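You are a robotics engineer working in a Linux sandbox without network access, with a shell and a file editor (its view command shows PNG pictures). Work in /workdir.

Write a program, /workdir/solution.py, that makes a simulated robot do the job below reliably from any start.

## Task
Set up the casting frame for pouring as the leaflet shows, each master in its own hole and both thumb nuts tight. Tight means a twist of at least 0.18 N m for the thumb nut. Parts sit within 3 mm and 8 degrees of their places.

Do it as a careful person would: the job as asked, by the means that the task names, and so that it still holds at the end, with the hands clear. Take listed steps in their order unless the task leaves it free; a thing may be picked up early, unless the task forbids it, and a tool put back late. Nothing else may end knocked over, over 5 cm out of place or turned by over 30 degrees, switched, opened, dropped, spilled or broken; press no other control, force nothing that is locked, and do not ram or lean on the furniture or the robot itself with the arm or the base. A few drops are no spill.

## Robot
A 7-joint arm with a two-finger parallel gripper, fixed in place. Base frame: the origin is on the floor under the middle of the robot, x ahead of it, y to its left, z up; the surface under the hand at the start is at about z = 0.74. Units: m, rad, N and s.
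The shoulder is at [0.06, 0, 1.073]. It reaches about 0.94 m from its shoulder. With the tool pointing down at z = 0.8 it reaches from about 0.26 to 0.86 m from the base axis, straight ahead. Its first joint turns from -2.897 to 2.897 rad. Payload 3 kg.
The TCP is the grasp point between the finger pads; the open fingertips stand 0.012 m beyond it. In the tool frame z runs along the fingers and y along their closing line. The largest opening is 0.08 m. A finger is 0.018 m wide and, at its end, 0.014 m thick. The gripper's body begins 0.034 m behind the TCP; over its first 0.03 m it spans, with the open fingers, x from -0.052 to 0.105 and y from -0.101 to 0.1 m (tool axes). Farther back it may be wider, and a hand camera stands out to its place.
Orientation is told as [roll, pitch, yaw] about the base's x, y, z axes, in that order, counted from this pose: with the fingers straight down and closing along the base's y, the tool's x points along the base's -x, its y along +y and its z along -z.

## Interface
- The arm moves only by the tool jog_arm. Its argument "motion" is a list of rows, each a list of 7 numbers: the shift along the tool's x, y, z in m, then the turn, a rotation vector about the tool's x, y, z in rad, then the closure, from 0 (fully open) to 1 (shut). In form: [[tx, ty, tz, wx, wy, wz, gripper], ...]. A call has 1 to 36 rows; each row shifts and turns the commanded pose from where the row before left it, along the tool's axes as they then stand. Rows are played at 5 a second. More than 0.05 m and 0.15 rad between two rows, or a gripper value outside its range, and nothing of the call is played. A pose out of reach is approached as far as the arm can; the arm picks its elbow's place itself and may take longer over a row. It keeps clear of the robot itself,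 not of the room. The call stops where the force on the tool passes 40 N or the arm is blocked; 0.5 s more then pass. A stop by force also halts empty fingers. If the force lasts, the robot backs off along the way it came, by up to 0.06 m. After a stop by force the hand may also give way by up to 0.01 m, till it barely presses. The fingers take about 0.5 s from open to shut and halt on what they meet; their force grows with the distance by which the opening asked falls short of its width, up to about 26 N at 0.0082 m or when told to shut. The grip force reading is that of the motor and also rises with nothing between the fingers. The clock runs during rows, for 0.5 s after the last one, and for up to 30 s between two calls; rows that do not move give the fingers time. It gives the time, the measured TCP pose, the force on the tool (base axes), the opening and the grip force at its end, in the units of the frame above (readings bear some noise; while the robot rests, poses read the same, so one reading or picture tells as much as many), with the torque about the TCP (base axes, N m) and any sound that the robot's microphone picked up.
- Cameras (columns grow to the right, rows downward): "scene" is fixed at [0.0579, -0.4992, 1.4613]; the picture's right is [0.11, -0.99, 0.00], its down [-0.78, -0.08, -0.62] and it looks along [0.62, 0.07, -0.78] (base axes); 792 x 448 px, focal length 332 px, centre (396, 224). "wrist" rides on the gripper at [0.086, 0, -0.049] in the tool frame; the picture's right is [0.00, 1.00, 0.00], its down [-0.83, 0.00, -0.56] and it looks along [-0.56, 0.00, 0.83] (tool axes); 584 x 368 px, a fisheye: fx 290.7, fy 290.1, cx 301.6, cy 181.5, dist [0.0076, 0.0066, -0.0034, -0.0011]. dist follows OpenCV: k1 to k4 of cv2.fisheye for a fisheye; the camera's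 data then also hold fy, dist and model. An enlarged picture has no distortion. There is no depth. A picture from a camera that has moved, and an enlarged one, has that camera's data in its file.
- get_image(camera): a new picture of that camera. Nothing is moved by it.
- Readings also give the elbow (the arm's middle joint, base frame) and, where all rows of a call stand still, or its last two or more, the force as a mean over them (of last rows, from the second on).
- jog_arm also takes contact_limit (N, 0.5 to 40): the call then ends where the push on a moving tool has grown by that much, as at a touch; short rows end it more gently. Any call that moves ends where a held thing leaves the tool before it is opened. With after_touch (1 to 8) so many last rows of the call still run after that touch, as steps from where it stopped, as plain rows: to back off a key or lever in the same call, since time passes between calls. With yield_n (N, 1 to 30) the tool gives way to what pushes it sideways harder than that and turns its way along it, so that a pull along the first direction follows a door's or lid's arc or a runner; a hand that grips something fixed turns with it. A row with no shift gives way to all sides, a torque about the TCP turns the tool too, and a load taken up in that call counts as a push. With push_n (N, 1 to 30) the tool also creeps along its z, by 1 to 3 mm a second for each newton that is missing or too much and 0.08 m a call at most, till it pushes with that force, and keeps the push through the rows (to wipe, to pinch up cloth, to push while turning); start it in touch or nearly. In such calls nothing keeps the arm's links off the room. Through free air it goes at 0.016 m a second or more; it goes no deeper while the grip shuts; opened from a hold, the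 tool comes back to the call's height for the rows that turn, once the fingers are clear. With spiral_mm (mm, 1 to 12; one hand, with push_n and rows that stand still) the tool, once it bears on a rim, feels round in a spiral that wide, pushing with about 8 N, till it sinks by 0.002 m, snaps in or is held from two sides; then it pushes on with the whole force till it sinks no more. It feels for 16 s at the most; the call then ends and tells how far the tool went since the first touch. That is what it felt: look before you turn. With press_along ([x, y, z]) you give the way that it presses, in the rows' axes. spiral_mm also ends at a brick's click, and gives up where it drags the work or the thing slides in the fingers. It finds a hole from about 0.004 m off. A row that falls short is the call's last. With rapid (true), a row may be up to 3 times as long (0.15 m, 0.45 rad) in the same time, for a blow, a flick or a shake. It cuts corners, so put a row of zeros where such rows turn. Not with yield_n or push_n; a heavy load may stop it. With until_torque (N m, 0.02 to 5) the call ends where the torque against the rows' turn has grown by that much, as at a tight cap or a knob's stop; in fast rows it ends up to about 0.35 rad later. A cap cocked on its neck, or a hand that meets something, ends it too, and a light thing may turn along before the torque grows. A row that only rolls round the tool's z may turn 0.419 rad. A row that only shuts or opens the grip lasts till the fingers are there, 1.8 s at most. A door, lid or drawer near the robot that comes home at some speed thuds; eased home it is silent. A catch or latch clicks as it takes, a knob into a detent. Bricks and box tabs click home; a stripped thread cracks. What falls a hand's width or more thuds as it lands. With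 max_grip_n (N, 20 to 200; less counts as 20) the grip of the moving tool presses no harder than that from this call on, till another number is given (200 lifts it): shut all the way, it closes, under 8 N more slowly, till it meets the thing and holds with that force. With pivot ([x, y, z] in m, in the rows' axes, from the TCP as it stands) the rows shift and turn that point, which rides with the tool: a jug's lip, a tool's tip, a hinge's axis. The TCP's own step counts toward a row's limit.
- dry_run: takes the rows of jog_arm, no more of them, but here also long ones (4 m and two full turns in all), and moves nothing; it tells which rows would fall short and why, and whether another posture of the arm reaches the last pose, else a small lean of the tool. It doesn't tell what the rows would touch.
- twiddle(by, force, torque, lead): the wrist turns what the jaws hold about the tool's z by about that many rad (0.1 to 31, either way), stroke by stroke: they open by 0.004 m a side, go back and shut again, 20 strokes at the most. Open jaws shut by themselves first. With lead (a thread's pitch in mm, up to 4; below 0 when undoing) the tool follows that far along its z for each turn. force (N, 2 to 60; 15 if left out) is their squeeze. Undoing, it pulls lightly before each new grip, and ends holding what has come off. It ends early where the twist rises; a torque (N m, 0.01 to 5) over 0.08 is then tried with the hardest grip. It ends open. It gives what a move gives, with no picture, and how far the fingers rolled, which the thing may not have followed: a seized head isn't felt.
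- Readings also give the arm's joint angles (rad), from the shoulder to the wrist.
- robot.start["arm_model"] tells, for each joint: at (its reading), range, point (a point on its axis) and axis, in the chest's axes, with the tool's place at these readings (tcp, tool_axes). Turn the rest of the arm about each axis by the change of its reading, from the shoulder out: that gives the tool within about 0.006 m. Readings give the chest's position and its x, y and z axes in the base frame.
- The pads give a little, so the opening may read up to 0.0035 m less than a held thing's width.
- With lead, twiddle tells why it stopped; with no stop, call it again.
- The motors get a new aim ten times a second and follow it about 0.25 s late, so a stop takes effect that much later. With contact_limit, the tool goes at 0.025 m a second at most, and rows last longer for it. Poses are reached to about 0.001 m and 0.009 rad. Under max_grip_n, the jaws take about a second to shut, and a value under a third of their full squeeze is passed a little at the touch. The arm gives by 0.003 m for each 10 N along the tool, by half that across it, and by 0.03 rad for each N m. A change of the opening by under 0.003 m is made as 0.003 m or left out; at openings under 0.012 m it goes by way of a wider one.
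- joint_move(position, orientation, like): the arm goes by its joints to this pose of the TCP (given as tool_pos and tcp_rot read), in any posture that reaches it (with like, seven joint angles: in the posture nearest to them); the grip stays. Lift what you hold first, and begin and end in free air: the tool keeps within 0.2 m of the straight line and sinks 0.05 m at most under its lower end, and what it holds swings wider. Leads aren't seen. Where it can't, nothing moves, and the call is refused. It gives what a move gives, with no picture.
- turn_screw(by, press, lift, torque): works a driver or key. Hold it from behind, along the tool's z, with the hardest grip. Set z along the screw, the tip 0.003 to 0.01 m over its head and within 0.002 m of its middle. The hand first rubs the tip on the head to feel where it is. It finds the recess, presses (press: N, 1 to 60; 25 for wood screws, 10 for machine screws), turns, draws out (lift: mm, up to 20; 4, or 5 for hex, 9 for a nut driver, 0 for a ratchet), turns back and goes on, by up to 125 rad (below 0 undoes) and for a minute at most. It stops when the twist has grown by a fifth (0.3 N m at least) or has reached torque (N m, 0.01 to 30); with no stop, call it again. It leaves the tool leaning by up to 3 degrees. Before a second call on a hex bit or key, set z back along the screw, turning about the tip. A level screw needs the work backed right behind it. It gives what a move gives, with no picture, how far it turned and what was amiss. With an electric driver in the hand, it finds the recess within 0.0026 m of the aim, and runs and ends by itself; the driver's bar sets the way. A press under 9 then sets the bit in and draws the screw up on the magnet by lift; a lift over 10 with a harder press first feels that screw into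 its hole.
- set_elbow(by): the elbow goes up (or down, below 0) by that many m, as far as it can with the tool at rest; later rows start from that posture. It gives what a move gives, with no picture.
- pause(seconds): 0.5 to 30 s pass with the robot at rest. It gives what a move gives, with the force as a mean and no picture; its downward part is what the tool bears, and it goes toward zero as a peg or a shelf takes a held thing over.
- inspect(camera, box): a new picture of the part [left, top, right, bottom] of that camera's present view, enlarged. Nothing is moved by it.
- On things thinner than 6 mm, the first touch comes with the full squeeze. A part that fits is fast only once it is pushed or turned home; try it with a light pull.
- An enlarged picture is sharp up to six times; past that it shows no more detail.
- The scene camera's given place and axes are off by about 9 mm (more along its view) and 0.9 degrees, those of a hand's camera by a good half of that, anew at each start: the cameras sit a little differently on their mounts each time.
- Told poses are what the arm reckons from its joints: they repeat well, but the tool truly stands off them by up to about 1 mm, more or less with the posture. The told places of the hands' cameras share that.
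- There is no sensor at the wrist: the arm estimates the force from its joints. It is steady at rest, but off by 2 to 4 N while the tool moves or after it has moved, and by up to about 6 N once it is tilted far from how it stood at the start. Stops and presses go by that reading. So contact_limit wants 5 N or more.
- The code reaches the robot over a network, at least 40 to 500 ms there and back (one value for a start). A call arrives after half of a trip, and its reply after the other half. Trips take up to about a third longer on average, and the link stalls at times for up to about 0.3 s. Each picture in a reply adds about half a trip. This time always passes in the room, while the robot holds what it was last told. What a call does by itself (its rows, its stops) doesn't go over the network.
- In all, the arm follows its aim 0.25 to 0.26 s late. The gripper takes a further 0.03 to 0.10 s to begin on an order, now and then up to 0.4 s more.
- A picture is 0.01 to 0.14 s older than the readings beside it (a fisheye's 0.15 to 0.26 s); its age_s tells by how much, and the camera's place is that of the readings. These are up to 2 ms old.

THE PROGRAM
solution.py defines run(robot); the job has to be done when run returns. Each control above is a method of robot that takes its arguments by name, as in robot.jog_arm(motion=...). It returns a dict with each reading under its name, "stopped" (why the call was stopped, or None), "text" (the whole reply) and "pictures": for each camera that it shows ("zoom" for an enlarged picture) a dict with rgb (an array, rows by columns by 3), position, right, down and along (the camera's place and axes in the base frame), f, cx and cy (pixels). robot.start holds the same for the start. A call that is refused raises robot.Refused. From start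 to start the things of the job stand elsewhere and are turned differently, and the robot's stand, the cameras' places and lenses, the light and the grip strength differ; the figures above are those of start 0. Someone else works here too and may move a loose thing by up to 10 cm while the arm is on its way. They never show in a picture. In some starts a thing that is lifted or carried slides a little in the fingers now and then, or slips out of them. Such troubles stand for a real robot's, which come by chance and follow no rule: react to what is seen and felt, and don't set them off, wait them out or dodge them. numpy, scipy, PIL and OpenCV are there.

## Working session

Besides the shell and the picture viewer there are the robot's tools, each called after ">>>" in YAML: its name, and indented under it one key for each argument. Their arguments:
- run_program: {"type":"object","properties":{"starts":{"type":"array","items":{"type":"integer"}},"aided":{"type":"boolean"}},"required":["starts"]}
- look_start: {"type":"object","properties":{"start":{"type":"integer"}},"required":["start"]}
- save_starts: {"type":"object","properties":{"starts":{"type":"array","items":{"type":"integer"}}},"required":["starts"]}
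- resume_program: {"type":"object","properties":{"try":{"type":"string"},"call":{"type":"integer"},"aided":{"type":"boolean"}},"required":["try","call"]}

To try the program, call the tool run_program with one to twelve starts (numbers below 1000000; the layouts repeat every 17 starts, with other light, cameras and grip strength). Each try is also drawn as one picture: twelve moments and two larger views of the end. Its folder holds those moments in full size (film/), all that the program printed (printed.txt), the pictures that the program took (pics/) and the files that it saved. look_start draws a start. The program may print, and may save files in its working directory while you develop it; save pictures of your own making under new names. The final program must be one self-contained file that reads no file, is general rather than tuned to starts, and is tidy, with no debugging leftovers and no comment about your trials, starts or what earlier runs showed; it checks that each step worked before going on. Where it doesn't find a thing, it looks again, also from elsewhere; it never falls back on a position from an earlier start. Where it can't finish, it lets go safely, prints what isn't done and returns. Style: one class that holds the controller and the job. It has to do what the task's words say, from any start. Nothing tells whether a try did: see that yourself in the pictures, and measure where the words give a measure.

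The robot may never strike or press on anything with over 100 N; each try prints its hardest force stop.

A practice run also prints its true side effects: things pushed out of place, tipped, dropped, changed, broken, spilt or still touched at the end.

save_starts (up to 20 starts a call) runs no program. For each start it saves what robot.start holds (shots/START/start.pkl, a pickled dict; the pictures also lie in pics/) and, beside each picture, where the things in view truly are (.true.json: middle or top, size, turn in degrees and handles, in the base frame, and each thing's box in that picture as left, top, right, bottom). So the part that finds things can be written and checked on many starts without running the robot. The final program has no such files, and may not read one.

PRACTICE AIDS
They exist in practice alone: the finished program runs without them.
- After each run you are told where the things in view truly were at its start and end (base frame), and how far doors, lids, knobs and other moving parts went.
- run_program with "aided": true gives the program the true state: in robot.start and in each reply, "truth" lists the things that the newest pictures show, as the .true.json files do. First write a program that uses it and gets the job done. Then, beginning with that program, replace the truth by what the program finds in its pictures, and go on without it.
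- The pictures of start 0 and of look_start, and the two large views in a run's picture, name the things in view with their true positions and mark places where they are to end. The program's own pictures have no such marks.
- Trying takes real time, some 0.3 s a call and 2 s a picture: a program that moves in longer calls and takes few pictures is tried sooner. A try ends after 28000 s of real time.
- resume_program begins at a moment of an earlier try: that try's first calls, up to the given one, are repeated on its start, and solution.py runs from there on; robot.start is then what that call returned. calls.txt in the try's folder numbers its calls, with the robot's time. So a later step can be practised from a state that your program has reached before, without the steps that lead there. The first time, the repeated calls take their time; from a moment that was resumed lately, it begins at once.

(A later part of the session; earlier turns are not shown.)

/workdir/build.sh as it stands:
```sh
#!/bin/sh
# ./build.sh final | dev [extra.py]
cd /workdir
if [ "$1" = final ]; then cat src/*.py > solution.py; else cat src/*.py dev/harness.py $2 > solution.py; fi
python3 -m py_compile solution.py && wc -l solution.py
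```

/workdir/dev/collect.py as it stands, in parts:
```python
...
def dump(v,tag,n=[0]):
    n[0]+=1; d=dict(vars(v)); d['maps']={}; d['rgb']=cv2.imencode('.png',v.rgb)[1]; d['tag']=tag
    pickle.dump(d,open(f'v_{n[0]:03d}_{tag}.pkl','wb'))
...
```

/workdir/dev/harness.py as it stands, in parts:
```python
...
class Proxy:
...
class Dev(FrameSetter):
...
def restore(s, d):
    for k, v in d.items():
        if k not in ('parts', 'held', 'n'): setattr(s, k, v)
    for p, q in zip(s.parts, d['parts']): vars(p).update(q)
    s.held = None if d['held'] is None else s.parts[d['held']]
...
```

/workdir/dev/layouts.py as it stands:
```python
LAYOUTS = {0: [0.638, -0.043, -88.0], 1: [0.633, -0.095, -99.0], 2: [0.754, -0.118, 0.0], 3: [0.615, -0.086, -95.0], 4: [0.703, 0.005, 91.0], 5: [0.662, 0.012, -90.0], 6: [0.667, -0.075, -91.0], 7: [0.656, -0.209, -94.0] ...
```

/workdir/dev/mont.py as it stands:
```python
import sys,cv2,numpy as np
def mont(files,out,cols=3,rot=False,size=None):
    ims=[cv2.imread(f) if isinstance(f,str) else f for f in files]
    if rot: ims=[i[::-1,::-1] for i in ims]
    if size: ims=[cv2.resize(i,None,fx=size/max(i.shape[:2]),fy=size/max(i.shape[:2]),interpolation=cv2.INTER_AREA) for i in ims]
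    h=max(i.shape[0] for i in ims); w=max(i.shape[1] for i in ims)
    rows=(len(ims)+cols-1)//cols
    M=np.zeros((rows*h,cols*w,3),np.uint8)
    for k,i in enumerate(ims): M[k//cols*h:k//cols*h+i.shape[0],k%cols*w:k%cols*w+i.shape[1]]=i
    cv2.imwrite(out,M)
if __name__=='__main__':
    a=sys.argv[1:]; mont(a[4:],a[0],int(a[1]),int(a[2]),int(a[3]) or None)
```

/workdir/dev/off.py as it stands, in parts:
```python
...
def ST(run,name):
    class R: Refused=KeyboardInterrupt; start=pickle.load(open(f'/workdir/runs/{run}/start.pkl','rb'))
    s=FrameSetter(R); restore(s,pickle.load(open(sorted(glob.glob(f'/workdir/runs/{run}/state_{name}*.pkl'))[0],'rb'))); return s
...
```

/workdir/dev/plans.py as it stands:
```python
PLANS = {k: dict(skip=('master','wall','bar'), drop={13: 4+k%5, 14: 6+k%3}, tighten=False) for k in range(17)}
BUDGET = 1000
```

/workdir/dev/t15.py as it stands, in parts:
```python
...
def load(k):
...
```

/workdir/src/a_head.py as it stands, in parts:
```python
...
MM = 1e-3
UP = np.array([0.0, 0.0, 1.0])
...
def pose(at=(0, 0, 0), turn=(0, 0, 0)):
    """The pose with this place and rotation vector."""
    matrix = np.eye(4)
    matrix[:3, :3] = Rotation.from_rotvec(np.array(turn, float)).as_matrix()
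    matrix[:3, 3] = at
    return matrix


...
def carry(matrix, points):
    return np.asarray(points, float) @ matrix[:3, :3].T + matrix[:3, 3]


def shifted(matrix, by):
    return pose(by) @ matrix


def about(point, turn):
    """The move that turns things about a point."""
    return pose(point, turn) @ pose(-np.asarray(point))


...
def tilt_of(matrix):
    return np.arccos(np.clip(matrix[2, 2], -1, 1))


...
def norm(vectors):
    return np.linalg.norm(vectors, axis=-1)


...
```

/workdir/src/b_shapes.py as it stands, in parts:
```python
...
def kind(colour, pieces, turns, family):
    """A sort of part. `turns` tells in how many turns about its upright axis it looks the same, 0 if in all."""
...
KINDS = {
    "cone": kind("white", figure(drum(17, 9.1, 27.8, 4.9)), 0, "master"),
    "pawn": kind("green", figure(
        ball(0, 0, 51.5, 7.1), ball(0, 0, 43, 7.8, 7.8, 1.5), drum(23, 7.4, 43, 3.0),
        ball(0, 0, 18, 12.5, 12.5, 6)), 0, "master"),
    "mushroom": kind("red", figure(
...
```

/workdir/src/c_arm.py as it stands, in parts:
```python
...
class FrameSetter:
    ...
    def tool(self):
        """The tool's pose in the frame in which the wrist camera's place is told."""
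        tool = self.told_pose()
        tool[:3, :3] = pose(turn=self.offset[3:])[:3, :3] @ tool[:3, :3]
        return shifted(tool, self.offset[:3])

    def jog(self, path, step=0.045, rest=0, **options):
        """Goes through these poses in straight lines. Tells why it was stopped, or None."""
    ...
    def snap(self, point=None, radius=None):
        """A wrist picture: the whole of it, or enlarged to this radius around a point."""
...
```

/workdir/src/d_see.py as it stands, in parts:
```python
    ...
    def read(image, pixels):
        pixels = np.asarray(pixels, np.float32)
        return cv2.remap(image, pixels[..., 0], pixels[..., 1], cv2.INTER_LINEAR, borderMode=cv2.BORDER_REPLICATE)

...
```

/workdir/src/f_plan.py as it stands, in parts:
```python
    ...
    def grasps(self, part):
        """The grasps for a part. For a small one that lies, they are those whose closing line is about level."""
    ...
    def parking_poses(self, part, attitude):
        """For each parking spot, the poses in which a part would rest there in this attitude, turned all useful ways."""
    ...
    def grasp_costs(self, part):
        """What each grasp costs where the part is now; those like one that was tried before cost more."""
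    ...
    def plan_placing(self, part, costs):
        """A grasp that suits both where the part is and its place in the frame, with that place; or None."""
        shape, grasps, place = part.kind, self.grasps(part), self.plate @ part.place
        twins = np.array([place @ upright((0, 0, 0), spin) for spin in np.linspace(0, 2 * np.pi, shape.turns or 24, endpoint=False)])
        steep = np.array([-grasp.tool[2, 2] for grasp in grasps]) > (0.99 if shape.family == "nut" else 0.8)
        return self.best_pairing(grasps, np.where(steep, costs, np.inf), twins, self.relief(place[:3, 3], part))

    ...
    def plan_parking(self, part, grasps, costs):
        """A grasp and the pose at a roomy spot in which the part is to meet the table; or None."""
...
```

View /workdir/m.png

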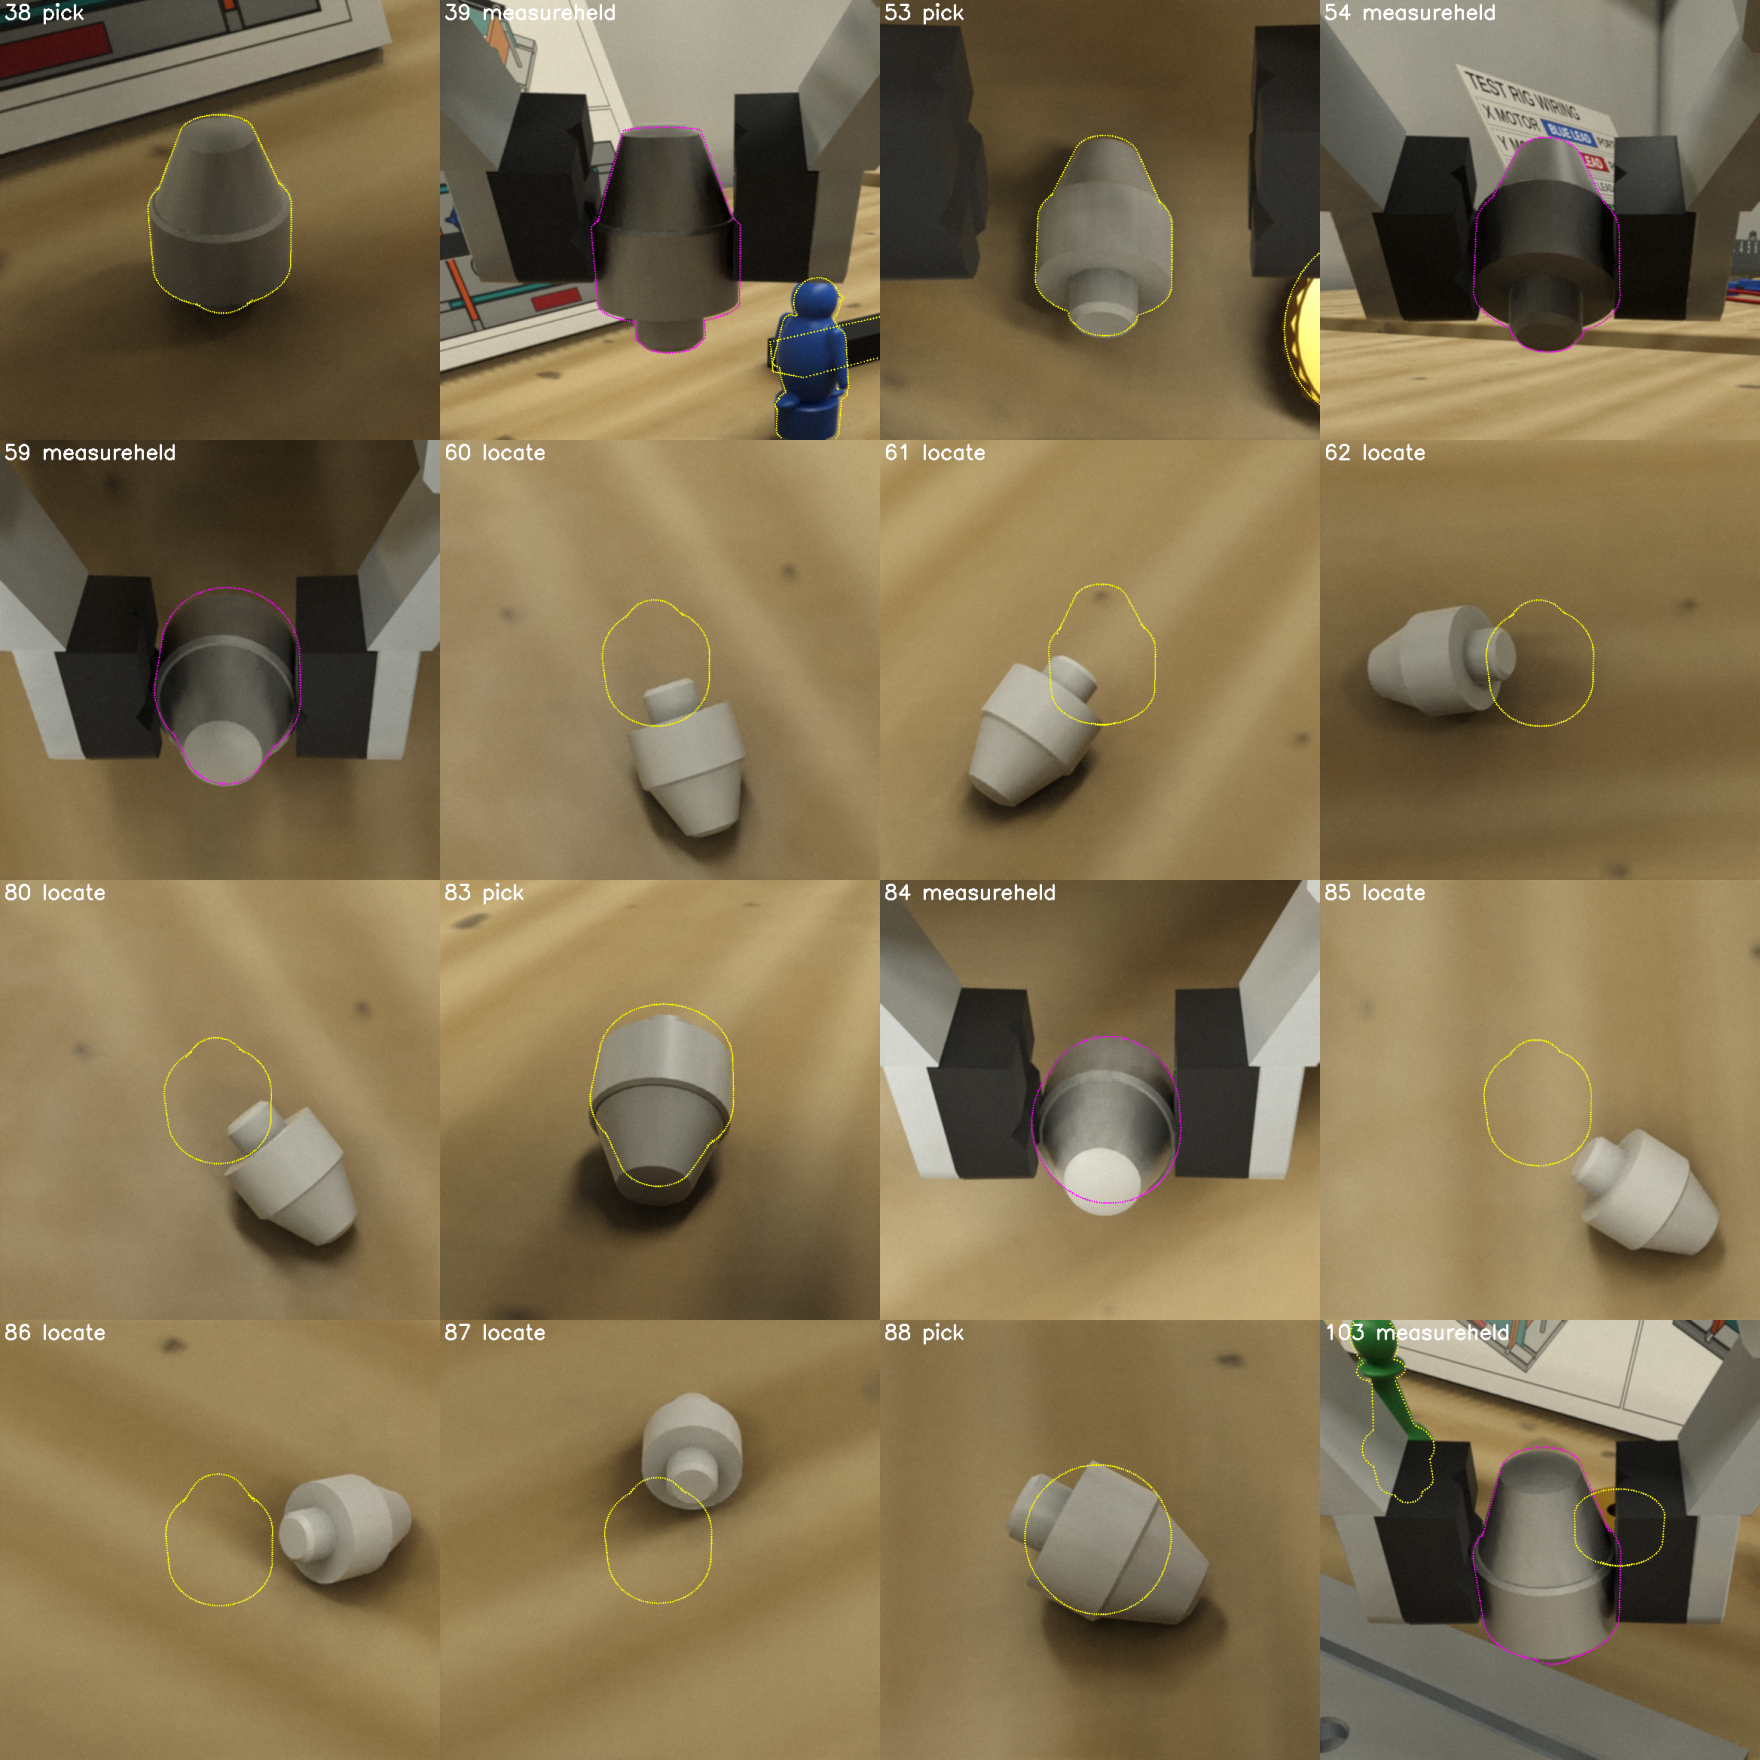

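```bash
cd /workdir; for f in $(grep -l "plan_parking" runs/0*/log.txt); do awk -v f=$f '/fit_anew/{last=$0} /plan_parking/ && !/None/{p=$0; l=last; w=1; next} /fit_anew/&&w{w=0; split(l,a,"["); split($0,b,"["); sub(/.*plan_parking /,"",p); sub(/at \[[^]]*\]/,"",p); sub(/goal \[[^t]*/,"",p); sub(/.* t/,"t",a[2]); sub(/.* t/,"t",b[2]); print substr(f,6,13), a[2], "|", p, "|", b[2]}' $f; done | grep -v "| t0\.[0-9]\] .*t0\.[0-9]\] 0" | awk '$0~/cone/ || $0~/t(12|24|35)\.0\] \|/' | tail -50; cut -c1-170 runs/027_start1010/log.txt | grep -v " lower False\|fit_plate\|empty_hand\|is_home True\|review\| fit v" | sed 's/the force on the tool changed by as much.*force:/F/; s/wrist_torque.*width/w/' | grep "SETBACK\|=====\|spot_parts\|fit_anew\|plan_parking" | sed -n '48,140p' | cut -c1-150 | grep -v "t0\.[0-9]\] 0\.[89]"
```

```text
015_start3/lo t0.0] 0.86 | cone  pitch 6 w 18.9 t0.0] | t0.0] 0.91
015_start3/lo t0.0] 0.91 | cone  pitch 6 w 18.9 t0.0] | t0.0] 0.82
016_start1/lo t0.0] 0.88 | cone  pitch 26 w 18.8 t0.0] | t0.0] 0.89
016_start2/lo t0.0] 0.79 | cone  pitch 23 w 18.7 t0.0] | t0.0] 0.75
017_start7/lo t99.1] 0.88 | pawn  pitch 76 w 24.8 t24.0] | t0.1] 0.70
019_start8/lo t97.6] 0.93 | penguin  pitch 90 w 23.2 t24.0] | t96.2] 0.91
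019_start8/lo t96.2] 0.91 | penguin  pitch 69 w 23.3 t12.0] | t98.6] 0.89
019_start8/lo t98.6] 0.89 | penguin  pitch 48 w 23.2 t12.0] | t0.0] 0.00
019_start8/lo t98.5] 0.90 | penguin  pitch 69 w 23.2 t12.0] | t0.0] 0.92
019_start8/lo t99.1] 0.90 | rabbit  pitch 83 w 25.4 t24.0] | t98.9] 0.93
019_start8/lo t98.9] 0.93 | rabbit  pitch 69 w 25.4 t12.0] | t0.0] 0.00
019_start8/lo t99.2] 0.93 | rabbit  pitch 69 w 25.4 t12.0] | t0.0] 0.91
019_start8/lo t92.7] 0.80 | cat  pitch 90 w 24.0 t35.0] | t92.4] 0.91
020_start200/ t115.7] 0.85 | cone  pitch 83 w 19.7 t35.0] | t90.5] 0.85
020_start200/ t90.5] 0.85 | cone  pitch 90 w 19.7 t35.0] | t90.5] 0.79
020_start200/ t90.5] 0.79 | cone  pitch 69 w 19.7 t12.0] | t0.0] 0.80
024_start306/ t0.0] 0.83 | cone  pitch 0 w 19.7 t0.0] | t180.0] 0.84
027_start1010 t0.0] 0.91 | cone  pitch 24 w 20.5 t0.0] | t115.9] 0.91
027_start1010 t115.9] 0.91 | cone  pitch 69 w 19.7 t35.0] | t115.6] 0.92
027_start1010 t115.6] 0.92 | cone  pitch 90 w 19.7 t35.0] | t97.0] 0.51
027_start1010 t97.0] 0.51 | cone  pitch 101 w 20.8 t46.8] | t114.8] 0.83
027_start1010 t114.8] 0.83 | cone  pitch 83 w 19.7 t35.0] | t100.1] 0.57
027_start1010 t100.1] 0.57 | cone  pitch 69 w 19.7 t12.0] | t40.7] 0.57
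027_start1010 t115.2] 0.93 | cone  pitch 69 w 19.7 t35.0] | t115.9] 0.88
027_start1010 t115.9] 0.88 | cone  pitch 69 w 19.7 t35.0] | t115.0] 0.92
027_start1010 t115.0] 0.92 | cone  pitch 69 w 19.7 t35.0] | t90.8] 0.89
027_start1010 t90.8] 0.89 | cone  pitch 35 w 20.5 t0.0] | t0.0] 0.90
027_start1010 t0.0] 0.90 | cone  pitch 12 w 20.5 t0.0] | t0.0] 0.92
027_start1010 t0.0] 0.92 | cone  pitch 12 w 20.8 t0.0] | t0.0] 0.92
027_start1010 t103.6] 0.91 | cat  pitch 69 w 21.5 t12.0] | t0.0] 0.89
027_start353/ t96.6] 0.84 | penguin  pitch 55 w 23.3 t24.0] | t97.7] 0.94
027_start353/ t114.8] 0.90 | cone  pitch 104 w 19.7 t98.5] | t89.9] 0.89
027_start353/ t89.9] 0.89 | cone  pitch 34 w 19.7 t0.0] | t0.0] 0.84
 976.7 #471  ===== pawn move 0 3 real 902
1026.2 #503  ===== pawn move 1 3 real 940
1035.3 #509  ===== cone move 0 4 real 947
1046.6 #515  fit_anew v148 [619.0 36.9 754.0 y4.4 t28.0] 0.20
1046.6 #515  SETBACK in advance the cone is not where it was
1074.2 #537  spot_parts v151 missing [] tilted ['cone[482.1 224.4 753.3 y61.2 t104.9]', 'rabbit[812.2 -283.9 741.4 y-137.5 t21.6]', 'clamp bar[733.6 -
1101.8 #543  ===== cone move 1 4 real 1004
1114.3 #549  fit_anew v164 [483.3 224.2 756.4 y58.1 t115.2] 0.93
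1114.3 #549  plan_parking cone at [ 0.9  8.8 13.1] pitch 69 w 19.7 goal [418.3 344.9 741.3 y-151.1 t35.0]
1164.9 #570  ===== cone move 2 4 real 1054
1175.0 #576  fit_anew v169 [417.7 351.0 756.4 y-150.4 t115.9] 0.88
1175.0 #576  plan_parking cone at [-1.   8.9 18.9] pitch 69 w 19.7 goal [550.4 351.1 742.3 y136.1 t35.0]
1227.2 #598  ===== cone move 3 4 real 1103
1238.3 #604  fit_anew v174 [554.2 354.8 756.3 y152.5 t115.0] 0.92
1238.3 #604  plan_parking cone at [-3.3  8.2 13.1] pitch 69 w 19.7 goal [418.1 344.8 741.3 y-176.3 t35.0]
1290.4 #626  ===== cone move 4 4 real 1153
1300.3 #632  fit_anew v179 [416.5 347.7 750.3 y-156.2 t90.8] 0.89
1300.3 #632  plan_parking cone at [-0.4 10.  20.3] pitch 34 w 19.7 goal [556.0 358.0 739.5 y135.0 t0.0]
1327.1 #644  SETBACK in set_down the hand has no room with the cone as it is held
1330.1 #645  plan_parking cone at [-0.6 11.5 22.6] pitch 35 w 20.5 goal [556.0 358.0 739.5 y150.0 t0.0]
1375.3 #676  spot_parts v184 missing [] tilted ['rabbit[814.0 -283.5 741.9 y-142.3 t24.2]', 'clamp bar[733.0 -533.2 739.2 y-105.3 t10.1]']
1405.5 #682  ===== cone move 5 4 real 1256
1440.5 #700  SETBACK in measure_held the cone does not sit in the fingers as it should
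1442.6 #701  plan_parking cone at [-1.5 -1.6 24.9] pitch 12 w 20.5 goal [412.0 -330.0 739.5 y-75.0 t0.0]
1490.0 #735  spot_parts v202 missing [] tilted ['rabbit[813.4 -283.4 742.1 y-137.3 t24.2]', 'clamp bar[733.0 -532.8 739.2 y74.7 t11.2]']
1515.7 #741  ===== cone move 6 4 real 1352
1548.5 #759  SETBACK in measure_held the cone does not sit in the fingers as it should
1550.7 #760  plan_parking cone at [-2.   1.1 24.7] pitch 12 w 20.8 goal [484.0 238.0 739.5 y75.0 t0.0]
1596.3 #791  spot_parts v220 missing [] tilted ['rabbit[812.8 -283.2 741.4 y-139.4 t22.7]', 'clamp bar[732.9 -532.9 739.1 y74.8 t10.3]']
1621.2 #797  ===== cone move 7 4 real 1442
1701.9 #853  ===== cone move 8 4 real 1517
1715.2 #859  fit_anew v247 [640.3 -153.9 749.9 y177.7 t1.1] 0.86
1715.2 #859  ===== rabbit move 0 5 real 1526
1769.6 #891  ===== rabbit move 1 5 real 1578
1783.0 #897  ===== owl move 0 6 real 1589
1813.5 #914  SETBACK in travel the owl slipped out of the fingers
1840.9 #936  spot_parts v265 missing [] tilted ['owl[556.0 -249.3 749.4 y-5.9 t88.7]', 'clamp bar[732.8 -533.0 739.3 y74.7 t10.4]']
1859.3 #942  ===== owl move 1 6 real 1653
1869.2 #948  fit_anew v278 [556.5 -249.2 749.8 y-5.8 t88.9] 0.88
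1869.2 #948  plan_parking owl None
1881.8 #954  plan_parking thumb nut at [ 0.3  0.1 17. ] pitch 0 w 29.9 goal [420.0 -338.0 739.5 y-45.0 t0.0]
1916.6 #975  ===== owl move 2 6 real 1699
1927.3 #981  fit_anew v286 [556.4 -249.4 749.3 y-3.0 t89.1] 0.88
1927.3 #981  plan_parking owl None
1974.8 #1012  spot_parts v289 missing [] tilted ['owl[502.7 -234.1 749.1 y-12.5 t88.9]', 'clamp bar[732.7 -532.9 739.5 y74.8 t10.0]']
1993.8 #1018  ===== owl move 3 6 real 1758
2003.3 #1024  fit_anew v302 [503.3 -233.9 749.4 y-12.8 t89.2] 0.91
2049.6 #1050  ===== owl move 4 6 real 1804
2060.1 #1056  ===== cat move 0 7 real 1813
2087.6 #1073  SETBACK in travel the cat slipped out of the fingers
2113.4 #1095  spot_parts v317 missing [] tilted ['cat[428.2 -249.0 757.7 y154.7 t105.1]', 'clamp bar[733.1 -533.2 739.0 y-105.3 t10.3]']
2133.3 #1101  ===== cat move 1 7 real 1873
2143.6 #1107  fit_anew v330 [428.8 -248.4 757.7 y151.3 t103.6] 0.91
2143.6 #1107  plan_parking cat at [-7.9 -1.6 29. ] pitch 69 w 21.5 goal [397.2 -483.0 740.3 y149.6 t12.0]
2189.2 #1129  ===== cat move 2 7 real 1918
2240.4 #1161  ===== cat move 3 7 real 1963
2260.6 #1173  ===== long wall move 0 8 real 1979
2310.2 #1205  ===== long wall move 1 8 real 2033
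2320.0 #1211  fit_anew v357 [702.3 -213.1 748.6 y85.9 t5.4] 0.92
2358.8 #1237  ===== long wall move 2 8 real 2093
2368.5 #1243  ===== long wall move 0 9 real 2100
2417.7 #1275  ===== long wall move 1 9 real 2152
2435.6 #1287  ===== short wall move 0 10 real 2166
2446.8 #1293  fit_anew v382 [610.6 156.3 745.9 y54.6 t3.4] 0.93
2486.5 #1318  ===== short wall move 1 10 real 2223
2533.7 #1349  ===== short wall move 2 10 real 2289
2543.0 #1355  fit_anew v398 [650.7 -289.1 781.9 y-3.9 t1.5] 0.22
2543.0 #1355  SETBACK in advance the short wall is not where it was
2570.3 #1377  spot_parts v401 missing [] tilted ['clamp bar[732.4 -533.0 739.9 y-105.3 t10.2]']
2586.2 #1383  ===== short wall move 3 10 real 2335
2595.9 #1389  ===== short wall move 0 11 real 2343
2654.0 #1421  ===== short wall move 1 11 real 2417
2663.9 #1427  fit_anew v425 [662.6 -131.6 748.2 y-4.1 t1.8] 0.91
```

```bash
cd /workdir; f() { cut -c1-170 runs/$1/log.txt | grep -v " lower False\|fit_plate\|empty_hand" | sed 's/the force on the tool changed by as much.*force:/F/; s/wrist_torque.*width/w/' | awk -v a=$2 -v b=$3 '$1>=a && $1<=b'; }; f 027_start1010 2486 2596; echo; f 027_start1010 2780 2900; echo; grep -n "SETBACK\|===== penguin\|plan_parking" runs/027_start353/log.txt | cut -c1-150
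```

```text
2486.5 #1318  ===== short wall move 1 10 real 2223
2496.0 #1324  fit_anew v390 [653.2 -288.6 784.2 y-4.3 t0.2] 0.92
2496.0 #1324  is_home False [2.0 1.3 35.9 y-0.1 t0.2]
2496.0 #1324  plan_placing at [-18.   0.  72.] pitch 0 w 6.0 goal [651.1 -289.7 748.3 y-4.2 t0.0]
2501.4 #1327  fit v393 0.89 moved [0.1 0.2 0.0 y-0.0 t0.0]
2511.3 #1334  pick width 5.6 force [-2.4, 0.2, -0.3] [-18.6   0.   71.6] [ 0.  -0.2 -0. ]
2513.1 #1336  fit v394 0.93 moved [-0.5 -0.0 -0.2 y-0.1 t0.3]
2513.1 #1336  measure_held [-18.1  -0.   71.8] [ 0.   0.1 -0.1]
2517.6 #1341  fit v396 0.92 moved [-0.4 -0.0 -0.1 y-0.1 t0.3]
2517.6 #1341  measure_held [-18.2  -0.   71.7] [-0.   0.1 -0.1]
2528.7 #1345       ! jog_arm stopped in row 36: F [-1.7, 1.5, 1.2] w: 0.0056
2528.7 #1345  insert [0.6 -0.3 35.8 y-0.1 t0.1]
2533.7 #1349  ===== short wall move 2 10 real 2289
2543.0 #1355  fit_anew v398 [650.7 -289.1 781.9 y-3.9 t1.5] 0.22
2543.0 #1355  SETBACK in advance the short wall is not where it was
2570.3 #1377  spot_parts v401 missing [] tilted ['clamp bar[732.4 -533.0 739.9 y-105.3 t10.2]']
2570.3 #1377  ===== review
2586.2 #1383  fit v411 0.78 moved [0.2 -0.0 0.2 y0.1 t1.1]
2586.2 #1383  is_home True [0.2 -0.0 0.2 y-0.0 t1.1]
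2586.2 #1383  fit v411 0.88 moved [-0.0 -0.0 0.5 y0.0 t1.0]
2586.2 #1383  is_home True [-0.0 -0.0 0.5 y0.0 t1.0]
2586.2 #1383  fit v411 0.84 moved [0.1 -0.2 0.4 y-0.7 t0.4]
2586.2 #1383  is_home True [0.1 -0.2 0.4 y-0.7 t0.4]
2586.2 #1383  fit v411 0.88 moved [0.0 -0.1 0.1 y-0.1 t0.2]
2586.2 #1383  is_home True [0.0 -0.1 0.1 y0.0 t0.2]
2586.2 #1383  fit v411 0.56 moved [0.4 -0.1 -0.4 y0.0 t0.2]
2586.2 #1383  is_home True [0.4 -0.1 -0.4 y-0.0 t0.2]
2586.2 #1383  fit v411 0.76 moved [0.4 -0.4 0.0 y-0.2 t0.4]
2586.2 #1383  is_home True [0.4 -0.4 0.0 y-0.2 t0.4]
2586.2 #1383  fit v411 0.85 moved [-0.1 -0.3 0.2 y0.3 t0.2]
2586.2 #1383  is_home True [-0.1 -0.3 0.2 y0.3 t0.2]
2586.2 #1383  fit v411 0.81 moved [-0.3 -0.3 0.1 y-1.1 t0.5]
2586.2 #1383  is_home True [-0.3 -0.3 0.1 y-1.1 t0.5]
2586.2 #1383  fit v411 0.81 moved [-0.3 0.1 1.1 y0.2 t0.3]
2586.2 #1383  is_home True [-0.3 0.1 1.1 y0.2 t0.3]
2586.2 #1383  fit v411 0.88 moved [-0.4 0.6 1.0 y0.1 t0.2]
2586.2 #1383  is_home True [-0.4 0.6 1.0 y0.1 t0.2]
2586.2 #1383  review []
2586.2 #1383  ===== short wall move 3 10 real 2335
2595.9 #1389  fit_anew v414 [650.7 -288.6 748.8 y-4.2 t0.6] 0.85
2595.9 #1389  is_home True [0.1 0.2 0.5 y-0.1 t0.6]
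2595.9 #1389  ===== short wall move 0 11 real 2343

2784.0 #1493  pick width 19.6 force [-1.4, 0.7, -2.3] [13.4  0.  19. ] [-19.1  -0.  179. ]
2788.5 #1495  fit v451 0.91 moved [0.0 -0.1 -0.0 y-0.1 t0.2]
2788.5 #1495  measure_held [13.4  0.1 19. ] [-18.8   0.  178.9]
2788.5 #1496  fit v452 0.49 moved [-0.9 -0.4 -0.2 y-0.1 t0.0]
2794.4 #1501  fit v453 0.85 moved [0.0 -0.0 -0.0 y-0.1 t0.1]
2794.4 #1501  measure_held [13.4  0.  19. ] [-19.    0.  178.9]
2794.4 #1502  fit v454 0.57 moved [0.2 0.3 -0.2 y0.1 t0.0]
2803.4 #1505       ! jog_arm stopped in row 26: F [-2.3, 0.8, 1.9] w: 0.0196
2803.4 #1505  insert [0.5 0.1 0.3 y0.1 t0.1]
2808.8 #1509  ===== clamp bar move 2 12 real 2552
2818.7 #1515  fit_anew v455 [657.0 -209.3 820.6 y-94.1 t0.6] 0.84
2818.7 #1515  is_home True [1.4 0.4 0.3 y0.1 t0.6]
2818.7 #1515  ===== review
2827.3 #1521  fit v458 0.77 moved [0.7 0.2 -0.1 y-0.1 t0.0]
2827.3 #1521  fit v458 0.89 moved [0.7 0.0 0.3 y0.1 t0.2]
2827.3 #1521  is_home True [0.7 0.0 0.3 y0.1 t0.2]
2827.3 #1521  review []
2827.3 #1521  ===== thumb nut move 0 13 real 2567
2838.6 #1527  fit_anew v461 [803.8 -215.2 739.8 y-48.4 t0.0] 0.93
2838.6 #1527  plan_placing at [-0.3 -0.1 17. ] pitch 0 w 29.9 goal [664.6 -102.9 832.3 y175.8 t0.0]
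2850.2 #1531  fit v464 0.92 moved [0.2 -0.3 0.0 y0.0 t0.0]
2860.2 #1538  pick width 29.4 force [-1.8, 0.8, 0.2] [ 0.4  0.1 17.4] [ -0.2  -0.6 164.9]
2860.8 #1539       ! jog_arm stopped in row 1: the held thing left the tool; the commande force: [-1.2, 0.0, 1.4] w: 0.0
2860.8 #1539  SETBACK in travel the thumb nut slipped out of the fingers
2860.8 #1539  ===== stand_clear
2866.7 #1542  stand_clear long wall [-0.3 0.1 1.1 y0.2 t0.3] long wall [-0.4 0.6 1.0 y0.1 t0.2] short wall [-0.5 -0.0 0.2 y0.2 t0.8] short wall [0.3 -1.2 -0.1 y0.1 t1.0] 
2866.7 #1542  END real 2593

68: 247.3 #150  ===== penguin move 0 2 real 251
75: 282.7 #167  SETBACK in travel the penguin slipped out of the fingers
86: 334.6 #195  ===== penguin move 1 2 real 333
88: 344.1 #201  plan_parking penguin at [-6.1  4.9 21. ] pitch 55 w 23.3 goal [430.2 -468.6 741.4 y2.6 t24.0]
97: 391.5 #223  ===== penguin move 2 2 real 395
99: 401.9 #229  plan_parking penguin at [-7.1 -7.2 31.7] pitch 62 w 23.2 goal [356.0 -578.0 738.4 y180.0 t0.0]
108: 445.1 #251  ===== penguin move 3 2 real 442
124: 497.2 #283  ===== penguin move 4 2 real 489
150: 574.5 #336  SETBACK in pick the cone has been moved
167: 630.4 #370  plan_parking cone at [1.5 7.2 7.9] pitch 104 w 19.7 goal [380.7 -428.8 750.7 y-69.3 t98.5]
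178: 684.3 #397  plan_parking cone at [ 1.5  9.9 20.3] pitch 34 w 19.7 goal [480.0 -526.0 738.4 y60.0 t0.0]
255: 910.9 #545  plan_parking cat at [ 4.2  9.  25.5] pitch 55 w 22.7 goal [436.0 -470.0 738.4 y-75.0 t0.0]
412:1290.4 #780  plan_parking clamp bar None
```

```bash
cd /workdir/dev; cat > t69.py <<'E'
# collects the lying attitudes of masters that were measured well
from off import *
import re
out=[]
for f in sorted(glob.glob('/workdir/runs/0*/state_*plan_placing.pkl')):
    run=f.split('/')[-2]; n=int(f.split('_')[-3])
    d=pickle.load(open(f,'rb'))
    log=open(f'/workdir/runs/{run}/log.txt').read()
    m=re.search(r'#%d +fit_anew v(\d+) \[(\S+) (\S+) (\S+) y\S+ t(\S+)\] (\S+)'%n,log)
    if not m or float(m[5])<30 or float(m[6])<0.8: continue
    for p in d['parts']:
        if p['pose'] is not None and abs(p['pose'][0,3]*1e3-float(m[2]))<0.2 and abs(p['pose'][1,3]*1e3-float(m[3]))<0.2 and KINDS[p['name']].family=='master':
            T=p['pose']; roll=round(np.degrees(np.arctan2(*T[2,1::-1]))) if KINDS[p['name']].turns else 0
            out.append((p['name'],round(np.degrees(tilt_of(T))),roll,run,n,T))
out.sort(key=lambda o:o[:3])
pickle.dump(out,open('lying.pkl','wb'))
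import itertools
for k,g in itertools.groupby(out,lambda o:o[0]): print(k,[o[1:3] for o in g])
E
python3 t69.py
```

```text
cat [(92, 51), (92, 70), (93, 48), (104, -161)]
cone [(46, 0), (47, 0), (47, 0), (47, 0), (47, 0), (47, 0), (47, 0), (48, 0), (88, 0), (89, 0), (89, 0), (89, 0), (90, 0), (90, 0), (91, 0), (91, 0), (91, 0), (115, 0), (115, 0), (115, 0), (115, 0), (116, 0), (116, 0), (116, 0), (116, 0), (116, 0)]
mushroom [(57, -35), (57, -33), (84, -142), (84, 14), (85, 13), (86, -54)]
owl [(89, -88), (89, -77), (89, -76), (94, 50), (94, 51)]
pawn [(99, 0)]
penguin [(96, 43), (97, 137), (98, -129), (98, -129), (98, -53), (98, -53), (99, -53), (99, -53), (99, -53), (99, -53), (99, -53), (99, -53), (99, -52), (99, -52)]
rabbit [(99, 169), (99, 170), (99, 170)]
```

```bash
cd /workdir/dev; cat > stable.py <<'E'
from off import *
from scipy.spatial import Delaunay
def com(shape):
    g=np.stack(np.meshgrid(np.arange(-16,16.1,.7),np.arange(-16,16.1,.7),np.arange(0,61,.7)),-1).reshape(-1,3)*MM
    ins=np.zeros(len(g),bool)
    for p in shape.pieces:
        e=ConvexHull(p).equations; ins|=(g@e[:,:3].T+e[:,3]<0).all(1)
    return g[ins].mean(0)
def stable(shape,n=400):
    c=com(shape); P=shape.corners-c; r=np.random.default_rng(0); res=[]
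    for _ in range(n):
        u=r.normal(size=3); u/=norm(u)
        for step in [0.05]*120+[0.01]*60+[0.002]*30:
            low=P[(P@u).argmin()]; t=low-(low@u)*u; u=u+step*t/max(norm(t),1e-9); u/=norm(u)
        if not shape.turns: u=np.array([np.hypot(*u[:2]),0,u[2]])
        for q in res:
            if q[0]@u>0.985: q[1]+=1; break
        else: res.append([u,1])
    out=[]
    for u,k in sorted(res,key=lambda q:-q[1]):
        ax=np.cross(u,UP); T=pose(turn=ax/max(norm(ax),1e-9)*np.arccos(u[2]))
        out.append((T,k/n))
    return out
if __name__=='__main__':
    d={n:stable(k) for n,k in KINDS.items() if k.family=='master'}
    pickle.dump(d,open('stable.pkl','wb'))
    for n,l in d.items(): print(n,com(KINDS[n])*1e3,[(round(np.degrees(tilt_of(T))),round(np.degrees(np.arctan2(*T[2,1::-1]))),round(k,2)) for T,k in l])
E
python3 stable.py
cat > t70.py <<'E'
from off import *
from multiprocessing import Pool
D=pickle.load(open('stable.pkl','rb'))
def job(a):
    name,T,k=a
    s=ST('027_start1010','1056_advance'); p=[p for p in s.parts if p.name==name][0]; p.done=False
    p.pose=shifted(T,(0.5,-0.3,s.table-carry(T,p.kind.corners)[:,2].min()))
    poses,relief=next(s.parking_poses(p,p.pose)); out=[]
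    for q in poses[::max(1,len(poses)//3)][:3]:
        p.pose=q; c=s.grasp_costs(p); r=s.plan_placing(p,c)
        if r: out.append('place'); continue
        r=s.plan_parking(p,s.grasps(p),c)
        out.append('None' if r is None else 't%.0f(z%.0f p%.0f c%.1f)'%(np.degrees(tilt_of(r[1])),r[0].contact[2]*1e3,np.degrees(np.arccos(-r[0].tool[2,2])),r[0].cost))
    return '%s t%.0f r%.0f %.2f n%d %s'%(name,np.degrees(tilt_of(T)),np.degrees(np.arctan2(*T[2,1::-1])),k,len(poses),' '.join(out))
with Pool(2) as P:
    for r in P.imap(job,[(n,T,k) for n,l in D.items() for T,k in l if tilt_of(T)>0.5 and k>0.015]): print(r,flush=True)
E
time python3 t70.py
```

```text
cone [-0.03 -0.03 13.81] [(90, 0, 0.41), (114, 0, 0.34), (46, 0, 0.19), (180, 0, 0.04), (0, 0, 0.02)]
pawn [-0.02 -0.02 23.41] [(99, 0, 0.99), (0, 0, 0.01)]
mushroom [ 0.21 -0.13 27.08] [(85, -160, 0.18), (85, 104, 0.18), (85, -113, 0.08), (85, 44, 0.06), (85, -142, 0.06), (85, 67, 0.06), (85, -49, 0.05), (172, -146, 0.05), (85, -94, 0.05), (85, -75, 0.04), (85, -4, 0.04), (85, 10, 0.03), (85, 22, 0.03), (85, 86, 0.03), (85, -23, 0.03), (85, -35, 0.01), (85, -130, 0.01), (85, -65, 0.01), (160, 165, 0.0), (176, 75, 0.0)]
penguin [-0.01 -0.09 25.3 ] [(98, -128, 0.28), (96, 137, 0.24), (98, -52, 0.2), (96, 43, 0.2), (89, 90, 0.07), (105, -94, 0.01), (0, 77, 0.0)]
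owl [-0.01 -0.16 29.31] [(94, 131, 0.26), (89, -90, 0.24), (94, 49, 0.21), (89, -76, 0.12), (91, 90, 0.07), (95, 119, 0.07), (95, 61, 0.04), (81, -30, 0.0), (81, -148, 0.0)]
cat [ 0.16  0.16 23.14] [(95, 5, 0.3), (91, 86, 0.21), (103, -163, 0.14), (96, -98, 0.12), (101, 163, 0.11), (91, 100, 0.05), (111, -125, 0.03), (106, -113, 0.01), (91, 75, 0.01), (0, -2, 0.01), (91, -13, 0.0), (102, -179, 0.0)]
rabbit [-0.03  0.25 18.95] [(100, -169, 0.29), (100, -11, 0.22), (99, 167, 0.16), (99, 13, 0.13), (88, 109, 0.08), (88, 71, 0.07), (87, 85, 0.02), (119, -90, 0.01), (0, 161, 0.01), (88, 96, 0.01)]
cone t90 r0 0.41 n16 t0(z16 p55 c2.1) t0(z16 p55 c2.1) t0(z13 p34 c2.0)
cone t114 r0 0.34 n12 t35(z10 p69 c2.0) t35(z13 p69 c2.1) t35(z13 p69 c2.1)
cone t46 r0 0.19 n24 t0(z13 p34 c1.4) t0(z13 p20 c1.1) t0(z13 p20 c1.1)
cone t180 r0 0.04 n24 t99(z10 p146 c3.2) t99(z10 p146 c3.2) t99(z10 p132 c3.0)
pawn t99 r0 0.99 n14 t0(z43 p76 c2.7) t0(z43 p69 c2.6) t0(z43 p69 c2.6)
mushroom t85 r-160 0.18 n19 t0(z41 p41 c1.5) t0(z41 p76 c1.9) t0(z41 p41 c1.5)
mushroom t85 r104 0.18 n22 t0(z42 p48 c1.6) t0(z42 p41 c1.5) t0(z42 p69 c1.7)
mushroom t85 r-113 0.08 n15 t0(z41 p41 c1.5) t0(z41 p41 c1.5) t0(z41 p48 c1.8)
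mushroom t85 r44 0.06 n19 t0(z41 p69 c1.6) t0(z41 p48 c1.5) t0(z41 p41 c1.4)
mushroom t85 r-142 0.06 n16 t0(z41 p48 c1.7) t0(z41 p41 c1.5) t0(z41 p41 c1.5)
mushroom t85 r67 0.06 n17 t0(z41 p41 c1.5) t0(z41 p48 c1.8) t0(z41 p41 c1.5)
mushroom t85 r-49 0.05 n16 t0(z42 p69 c1.8) t0(z42 p41 c1.5) t0(z42 p48 c1.7)
mushroom t172 r-146 0.05 n24 t99(z8 p104 c2.3) t99(z11 p139 c3.0) t99(z8 p118 c2.6)
mushroom t85 r-94 0.05 n18 t0(z41 p69 c1.8) t0(z41 p41 c1.5) t0(z41 p48 c1.7)
mushroom t85 r-75 0.04 n21 t0(z42 p69 c1.7) t0(z42 p41 c1.5) t0(z42 p48 c1.6)
mushroom t85 r-4 0.04 n19 t0(z41 p69 c1.7) t0(z41 p41 c1.5) t0(z41 p41 c1.5)
mushroom t85 r10 0.03 n16 t0(z42 p76 c1.8) t0(z42 p41 c1.5) t0(z42 p41 c1.5)
mushroom t85 r22 0.03 n16 place t0(z41 p48 c1.6) place
mushroom t85 r86 0.03 n18 t0(z41 p41 c1.5) t0(z41 p41 c1.6) t0(z41 p69 c1.8)
mushroom t85 r-23 0.03 n16 t0(z41 p69 c1.7) t0(z41 p41 c1.5) t0(z41 p48 c1.6)
penguin t98 r-128 0.28 n13 t12(z21 p48 c3.4) t12(z21 p48 c3.1) t12(z21 p48 c3.4)
penguin t96 r137 0.24 n16 t12(z20 p48 c3.2) t12(z20 p48 c3.4) t12(z20 p69 c3.2)
penguin t98 r-52 0.20 n15 t12(z20 p48 c3.1) t12(z20 p48 c3.1) t12(z20 p48 c3.1)
penguin t96 r43 0.20 n14 t12(z20 p48 c2.8) t12(z20 p48 c2.8) t12(z20 p48 c2.8)
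penguin t89 r90 0.07 n20 t0(z25 p41 c1.7) t0(z25 p41 c1.7) t0(z25 p62 c2.1)
owl t94 r131 0.26 n15 t0(z48 p55 c2.7) t0(z48 p55 c2.7) t0(z48 p48 c2.6)
owl t89 r-90 0.24 n19 t0(z31 p62 c1.9) place t0(z37 p48 c1.7)
owl t94 r49 0.21 n17 t0(z48 p48 c2.3) t0(z48 p55 c2.5) t0(z48 p48 c2.3)
owl t89 r-76 0.12 n20 t0(z34 p69 c1.9) place t0(z34 p69 c1.9)
owl t91 r90 0.07 n14 t0(z31 p41 c1.2) t0(z35 p48 c2.0) t0(z31 p41 c1.4)
owl t95 r119 0.07 n14 t0(z34 p69 c2.3) t0(z34 p69 c2.3) t0(z34 p69 c2.3)
owl t95 r61 0.04 n14 t0(z31 p69 c2.3) t0(z31 p62 c2.2) t0(z31 p69 c2.3)
cat t95 r5 0.30 n16 t0(z47 p83 c3.4) t0(z47 p83 c3.4) t0(z25 p41 c3.0)
cat t91 r86 0.21 n14 t0(z47 p48 c2.6) t0(z47 p48 c2.6) t0(z47 p48 c2.6)
cat t103 r-163 0.14 n13 t12(z25 p55 c2.8) t12(z19 p69 c2.4) t12(z19 p69 c2.4)
cat t96 r-98 0.12 n13 t0(z47 p69 c2.3) t0(z47 p48 c2.1) t0(z47 p69 c2.4)
cat t101 r163 0.11 n14 t12(z26 p55 c2.6) t0(z26 p69 c3.3) t0(z26 p69 c3.3)
cat t91 r100 0.05 n14 t0(z47 p76 c2.8) t0(z47 p76 c2.8) t0(z47 p76 c2.8)
cat t111 r-125 0.03 n13 t12(z47 p62 c3.3) t12(z47 p62 c3.3) t12(z47 p62 c3.3)
rabbit t100 r-169 0.29 n14 t12(z20 p69 c3.4) t12(z20 p69 c3.4) t12(z20 p69 c3.4)
rabbit t100 r-11 0.22 n16 t24(z19 p83 c3.6) t12(z19 p48 c3.5) t12(z19 p48 c3.5)
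rabbit t99 r167 0.16 n14 t12(z19 p48 c3.6) t12(z19 p48 c3.6) t12(z19 p48 c3.6)
rabbit t99 r13 0.13 n14 t12(z20 p69 c2.8) t12(z20 p69 c2.8) t12(z20 p69 c2.8)
rabbit t88 r109 0.08 n17 t0(z15 p55 c1.9) t0(z24 p41 c2.5) t0(z15 p55 c1.9)
rabbit t88 r71 0.07 n15 t0(z16 p55 c1.9) t0(z16 p55 c1.9) t0(z16 p55 c1.9)
rabbit t87 r85 0.02 n14 t0(z25 p41 c2.0) t0(z25 p41 c2.0) t0(z25 p41 c2.0)
real	2m25.996s
user	4m36.069s
sys	0m9.432s
```

```bash
cd /workdir; sed -n '86,100p' runs/027_start353/log.txt | cut -c1-230; sed -n '214,224p' runs/027_start353/calls.txt; ls runs/027_start353/state_02[01]*; cat dev/rs.sh; cat dev/x_resume.py 2>/dev/null | head -30; grep -h "t12.0\]$\|t24.0\]$" -A8 runs/027_start1010/log.txt | grep -A8 "plan_parking cat" | cut -c1-200
```

```text
 334.6 #195  ===== penguin move 1 2 real 333
 344.1 #201  fit_anew v68 [587.7 -178.0 753.0 y-168.7 t96.6] 0.84
 344.1 #201  plan_parking penguin at [-6.1  4.9 21. ] pitch 55 w 23.3 goal [430.2 -468.6 741.4 y2.6 t24.0]
 356.8 #204  fit v71 0.94 moved [0.1 0.2 -0.0 y-0.0 t0.2]
 362.7 #208  lower False miss [ 0.2 -0.5  0.9]
 367.1 #211  pick width 22.2 force [0.9, -0.7, -3.7] [11.5  0.5 18.6] [20.9 53.1 39.7]
 374.6 #213  fit v72 0.94 moved [0.1 0.3 -0.2 y1.1 t1.2]
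 374.6 #213  measure_held [11.7  0.8 18.7] [21.7 51.8 40.6]
 379.8 #217  lower False miss [ 0.1  0.9 -0.1]
 382.3 #218       ! jog_arm stopped in row 10: the force on the tool changed by as much  force: [-0.6, 0.5, 1.3] wrist_torque: [0.03, 0.09, 0.13] width: 0.0222
 391.5 #223  set_down 
 391.5 #223  ===== penguin move 2 2 real 395
 401.9 #229  fit_anew v73 [444.8 -476.8 752.7 y-139.6 t97.7] 0.94
 401.9 #229  plan_parking penguin at [-7.1 -7.2 31.7] pitch 62 w 23.2 goal [356.0 -578.0 738.4 y180.0 t0.0]
 415.4 #233  fit v76 0.90 moved [-0.0 0.2 -0.2 y-0.0 t0.1]
214 375.8 s jog_arm
215 377.3 s jog_arm
216 378.5 s jog_arm
217 379.8 s jog_arm
218 382.3 s jog_arm
219 385.7 s jog_arm
220 386.6 s jog_arm
221 387.6 s jog_arm
222 388.6 s jog_arm
223 391.5 s jog_arm
224 394.9 s jog_arm
runs/027_start353/state_0201_plan_placing.pkl
# rs.sh run state plan
cd /workdir; (cat dev/layouts.py dev/plans.py dev/x_exp.py; echo "RESUME = '$(ls /workdir/runs/$1/state_$2*.pkl | head -1)'; RESUME_PLAN = $3; MOST_SETBACKS = ${4:-4}"; cat dev/x_resume.py) > dev/x_all.py; ./build.sh dev dev/x_all.py; date

def run(robot):
    folder = RESUME.rsplit('/', 1)[0]
    proxy = Proxy(robot); proxy.start = pickle.load(open(folder + '/start.pkl', 'rb')); pickle.dump(proxy.start, open('start.pkl', 'wb'))
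    s = Dev(proxy); d = pickle.load(open(RESUME, 'rb')); restore(s, d); proxy.n = d['n']; s.reading = robot.start
    for p in s.parts: p.moves = 0
    vars(EXP).update(RESUME_PLAN)
    try: s.work()
    except Exception: traceback.print_exc(file=LOG); LOG.flush(); raise
    log(s, 'END real %.0f' % (time.time() - T0))
2143.6 #1107  plan_parking cat at [-7.9 -1.6 29. ] pitch 69 w 21.5 goal [397.2 -483.0 740.3 y149.6 t12.0]
2155.1 #1110  fit v333 0.87 moved [0.0 -0.4 0.9 y0.0 t0.1]
2161.7 #1114  lower False miss [ 0.  -0.3 -0.1]
2165.2 #1117  pick width 20.2 force [-2.2, 0.4, -0.2] [-24.4   1.   18.1] [-92.3 -15.3 134.8]
2172.7 #1119  fit v334 0.95 moved [0.3 0.4 -0.0 y-0.2 t0.4]
2172.7 #1119  measure_held [-24.3   0.7  18.4] [-91.8 -15.3 134.8]
2178.3 #1123  lower False miss [ 0.3  0.5 -0. ]
2180.2 #1124       ! jog_arm stopped in row 6: the force on the tool changed by as much a force: [-3.4, 1.4, 2.3] wrist_torque: [-0.04, -0.45, 0.24] width: 0.0202
2189.2 #1129  set_down 
```

```bash
cd /workdir; cat > dev/x_swivel.py <<'E'

def run(robot):
    folder = '/workdir/runs/027_start353'
    proxy = Proxy(robot); proxy.start = pickle.load(open(folder + '/start.pkl', 'rb')); pickle.dump(proxy.start, open('start.pkl', 'wb'))
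    s = Dev(proxy); d = pickle.load(open(folder + '/state_0201_plan_placing.pkl', 'rb')); restore(s, d)
    restore(s, pickle.load(open(glob.glob(folder + '/v_072_*')[0], 'rb'))['state']); s.reading = robot.start
    def tell(tag):
        v = s.snap(carry(s.tool() @ s.in_hand, s.held.kind.middle), 0.04)
        t = [t for t in s.robot.truth if 'penguin' in t['name']][0]
        print(tag, 'tilt', t['tilt'], t['centre'], t['foot_top_z'], 'force', s.reading['force'], 'tool', s.tool()[:3, 3] * 1e3, 'w', s.reading['width'])
    s.jog([], rest=2); tell('touch')
    tool, corners = s.tool(), s.held.kind.corners
    angle = np.arctan2(tool[2, 0], tool[2, 2]) - np.arctan2(s.in_hand[0, 2], s.in_hand[2, 2])
    leaning = tool @ s.in_hand; standing = tool @ about(carry(s.in_hand, s.contact), (0, angle, 0)) @ s.in_hand
    draw = (leaning - standing)[:3, 3]; draw[2] = carry(leaning, corners)[:, 2].min() - carry(standing, corners)[:, 2].min()
    print('angle', np.degrees(angle), 'draw', draw * 1e3)
    for press in 2, 4, 6:
        pressed = shifted(tool, -press * MM * UP)
        s.jog([pressed], step=MM, rest=2); tell('pressed %d' % press)
        s.jog([shifted(pressed, draw / 2)], step=MM, rest=2); tell('half')
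        s.jog([shifted(pressed, draw)], step=MM, rest=2); tell('drawn')
        s.jog([shifted(tool, draw + 3 * MM * UP)], step=MM, rest=2); tell('lifted')
import glob
E
./build.sh dev dev/x_swivel.py
```

```text
1982 solution.py
```

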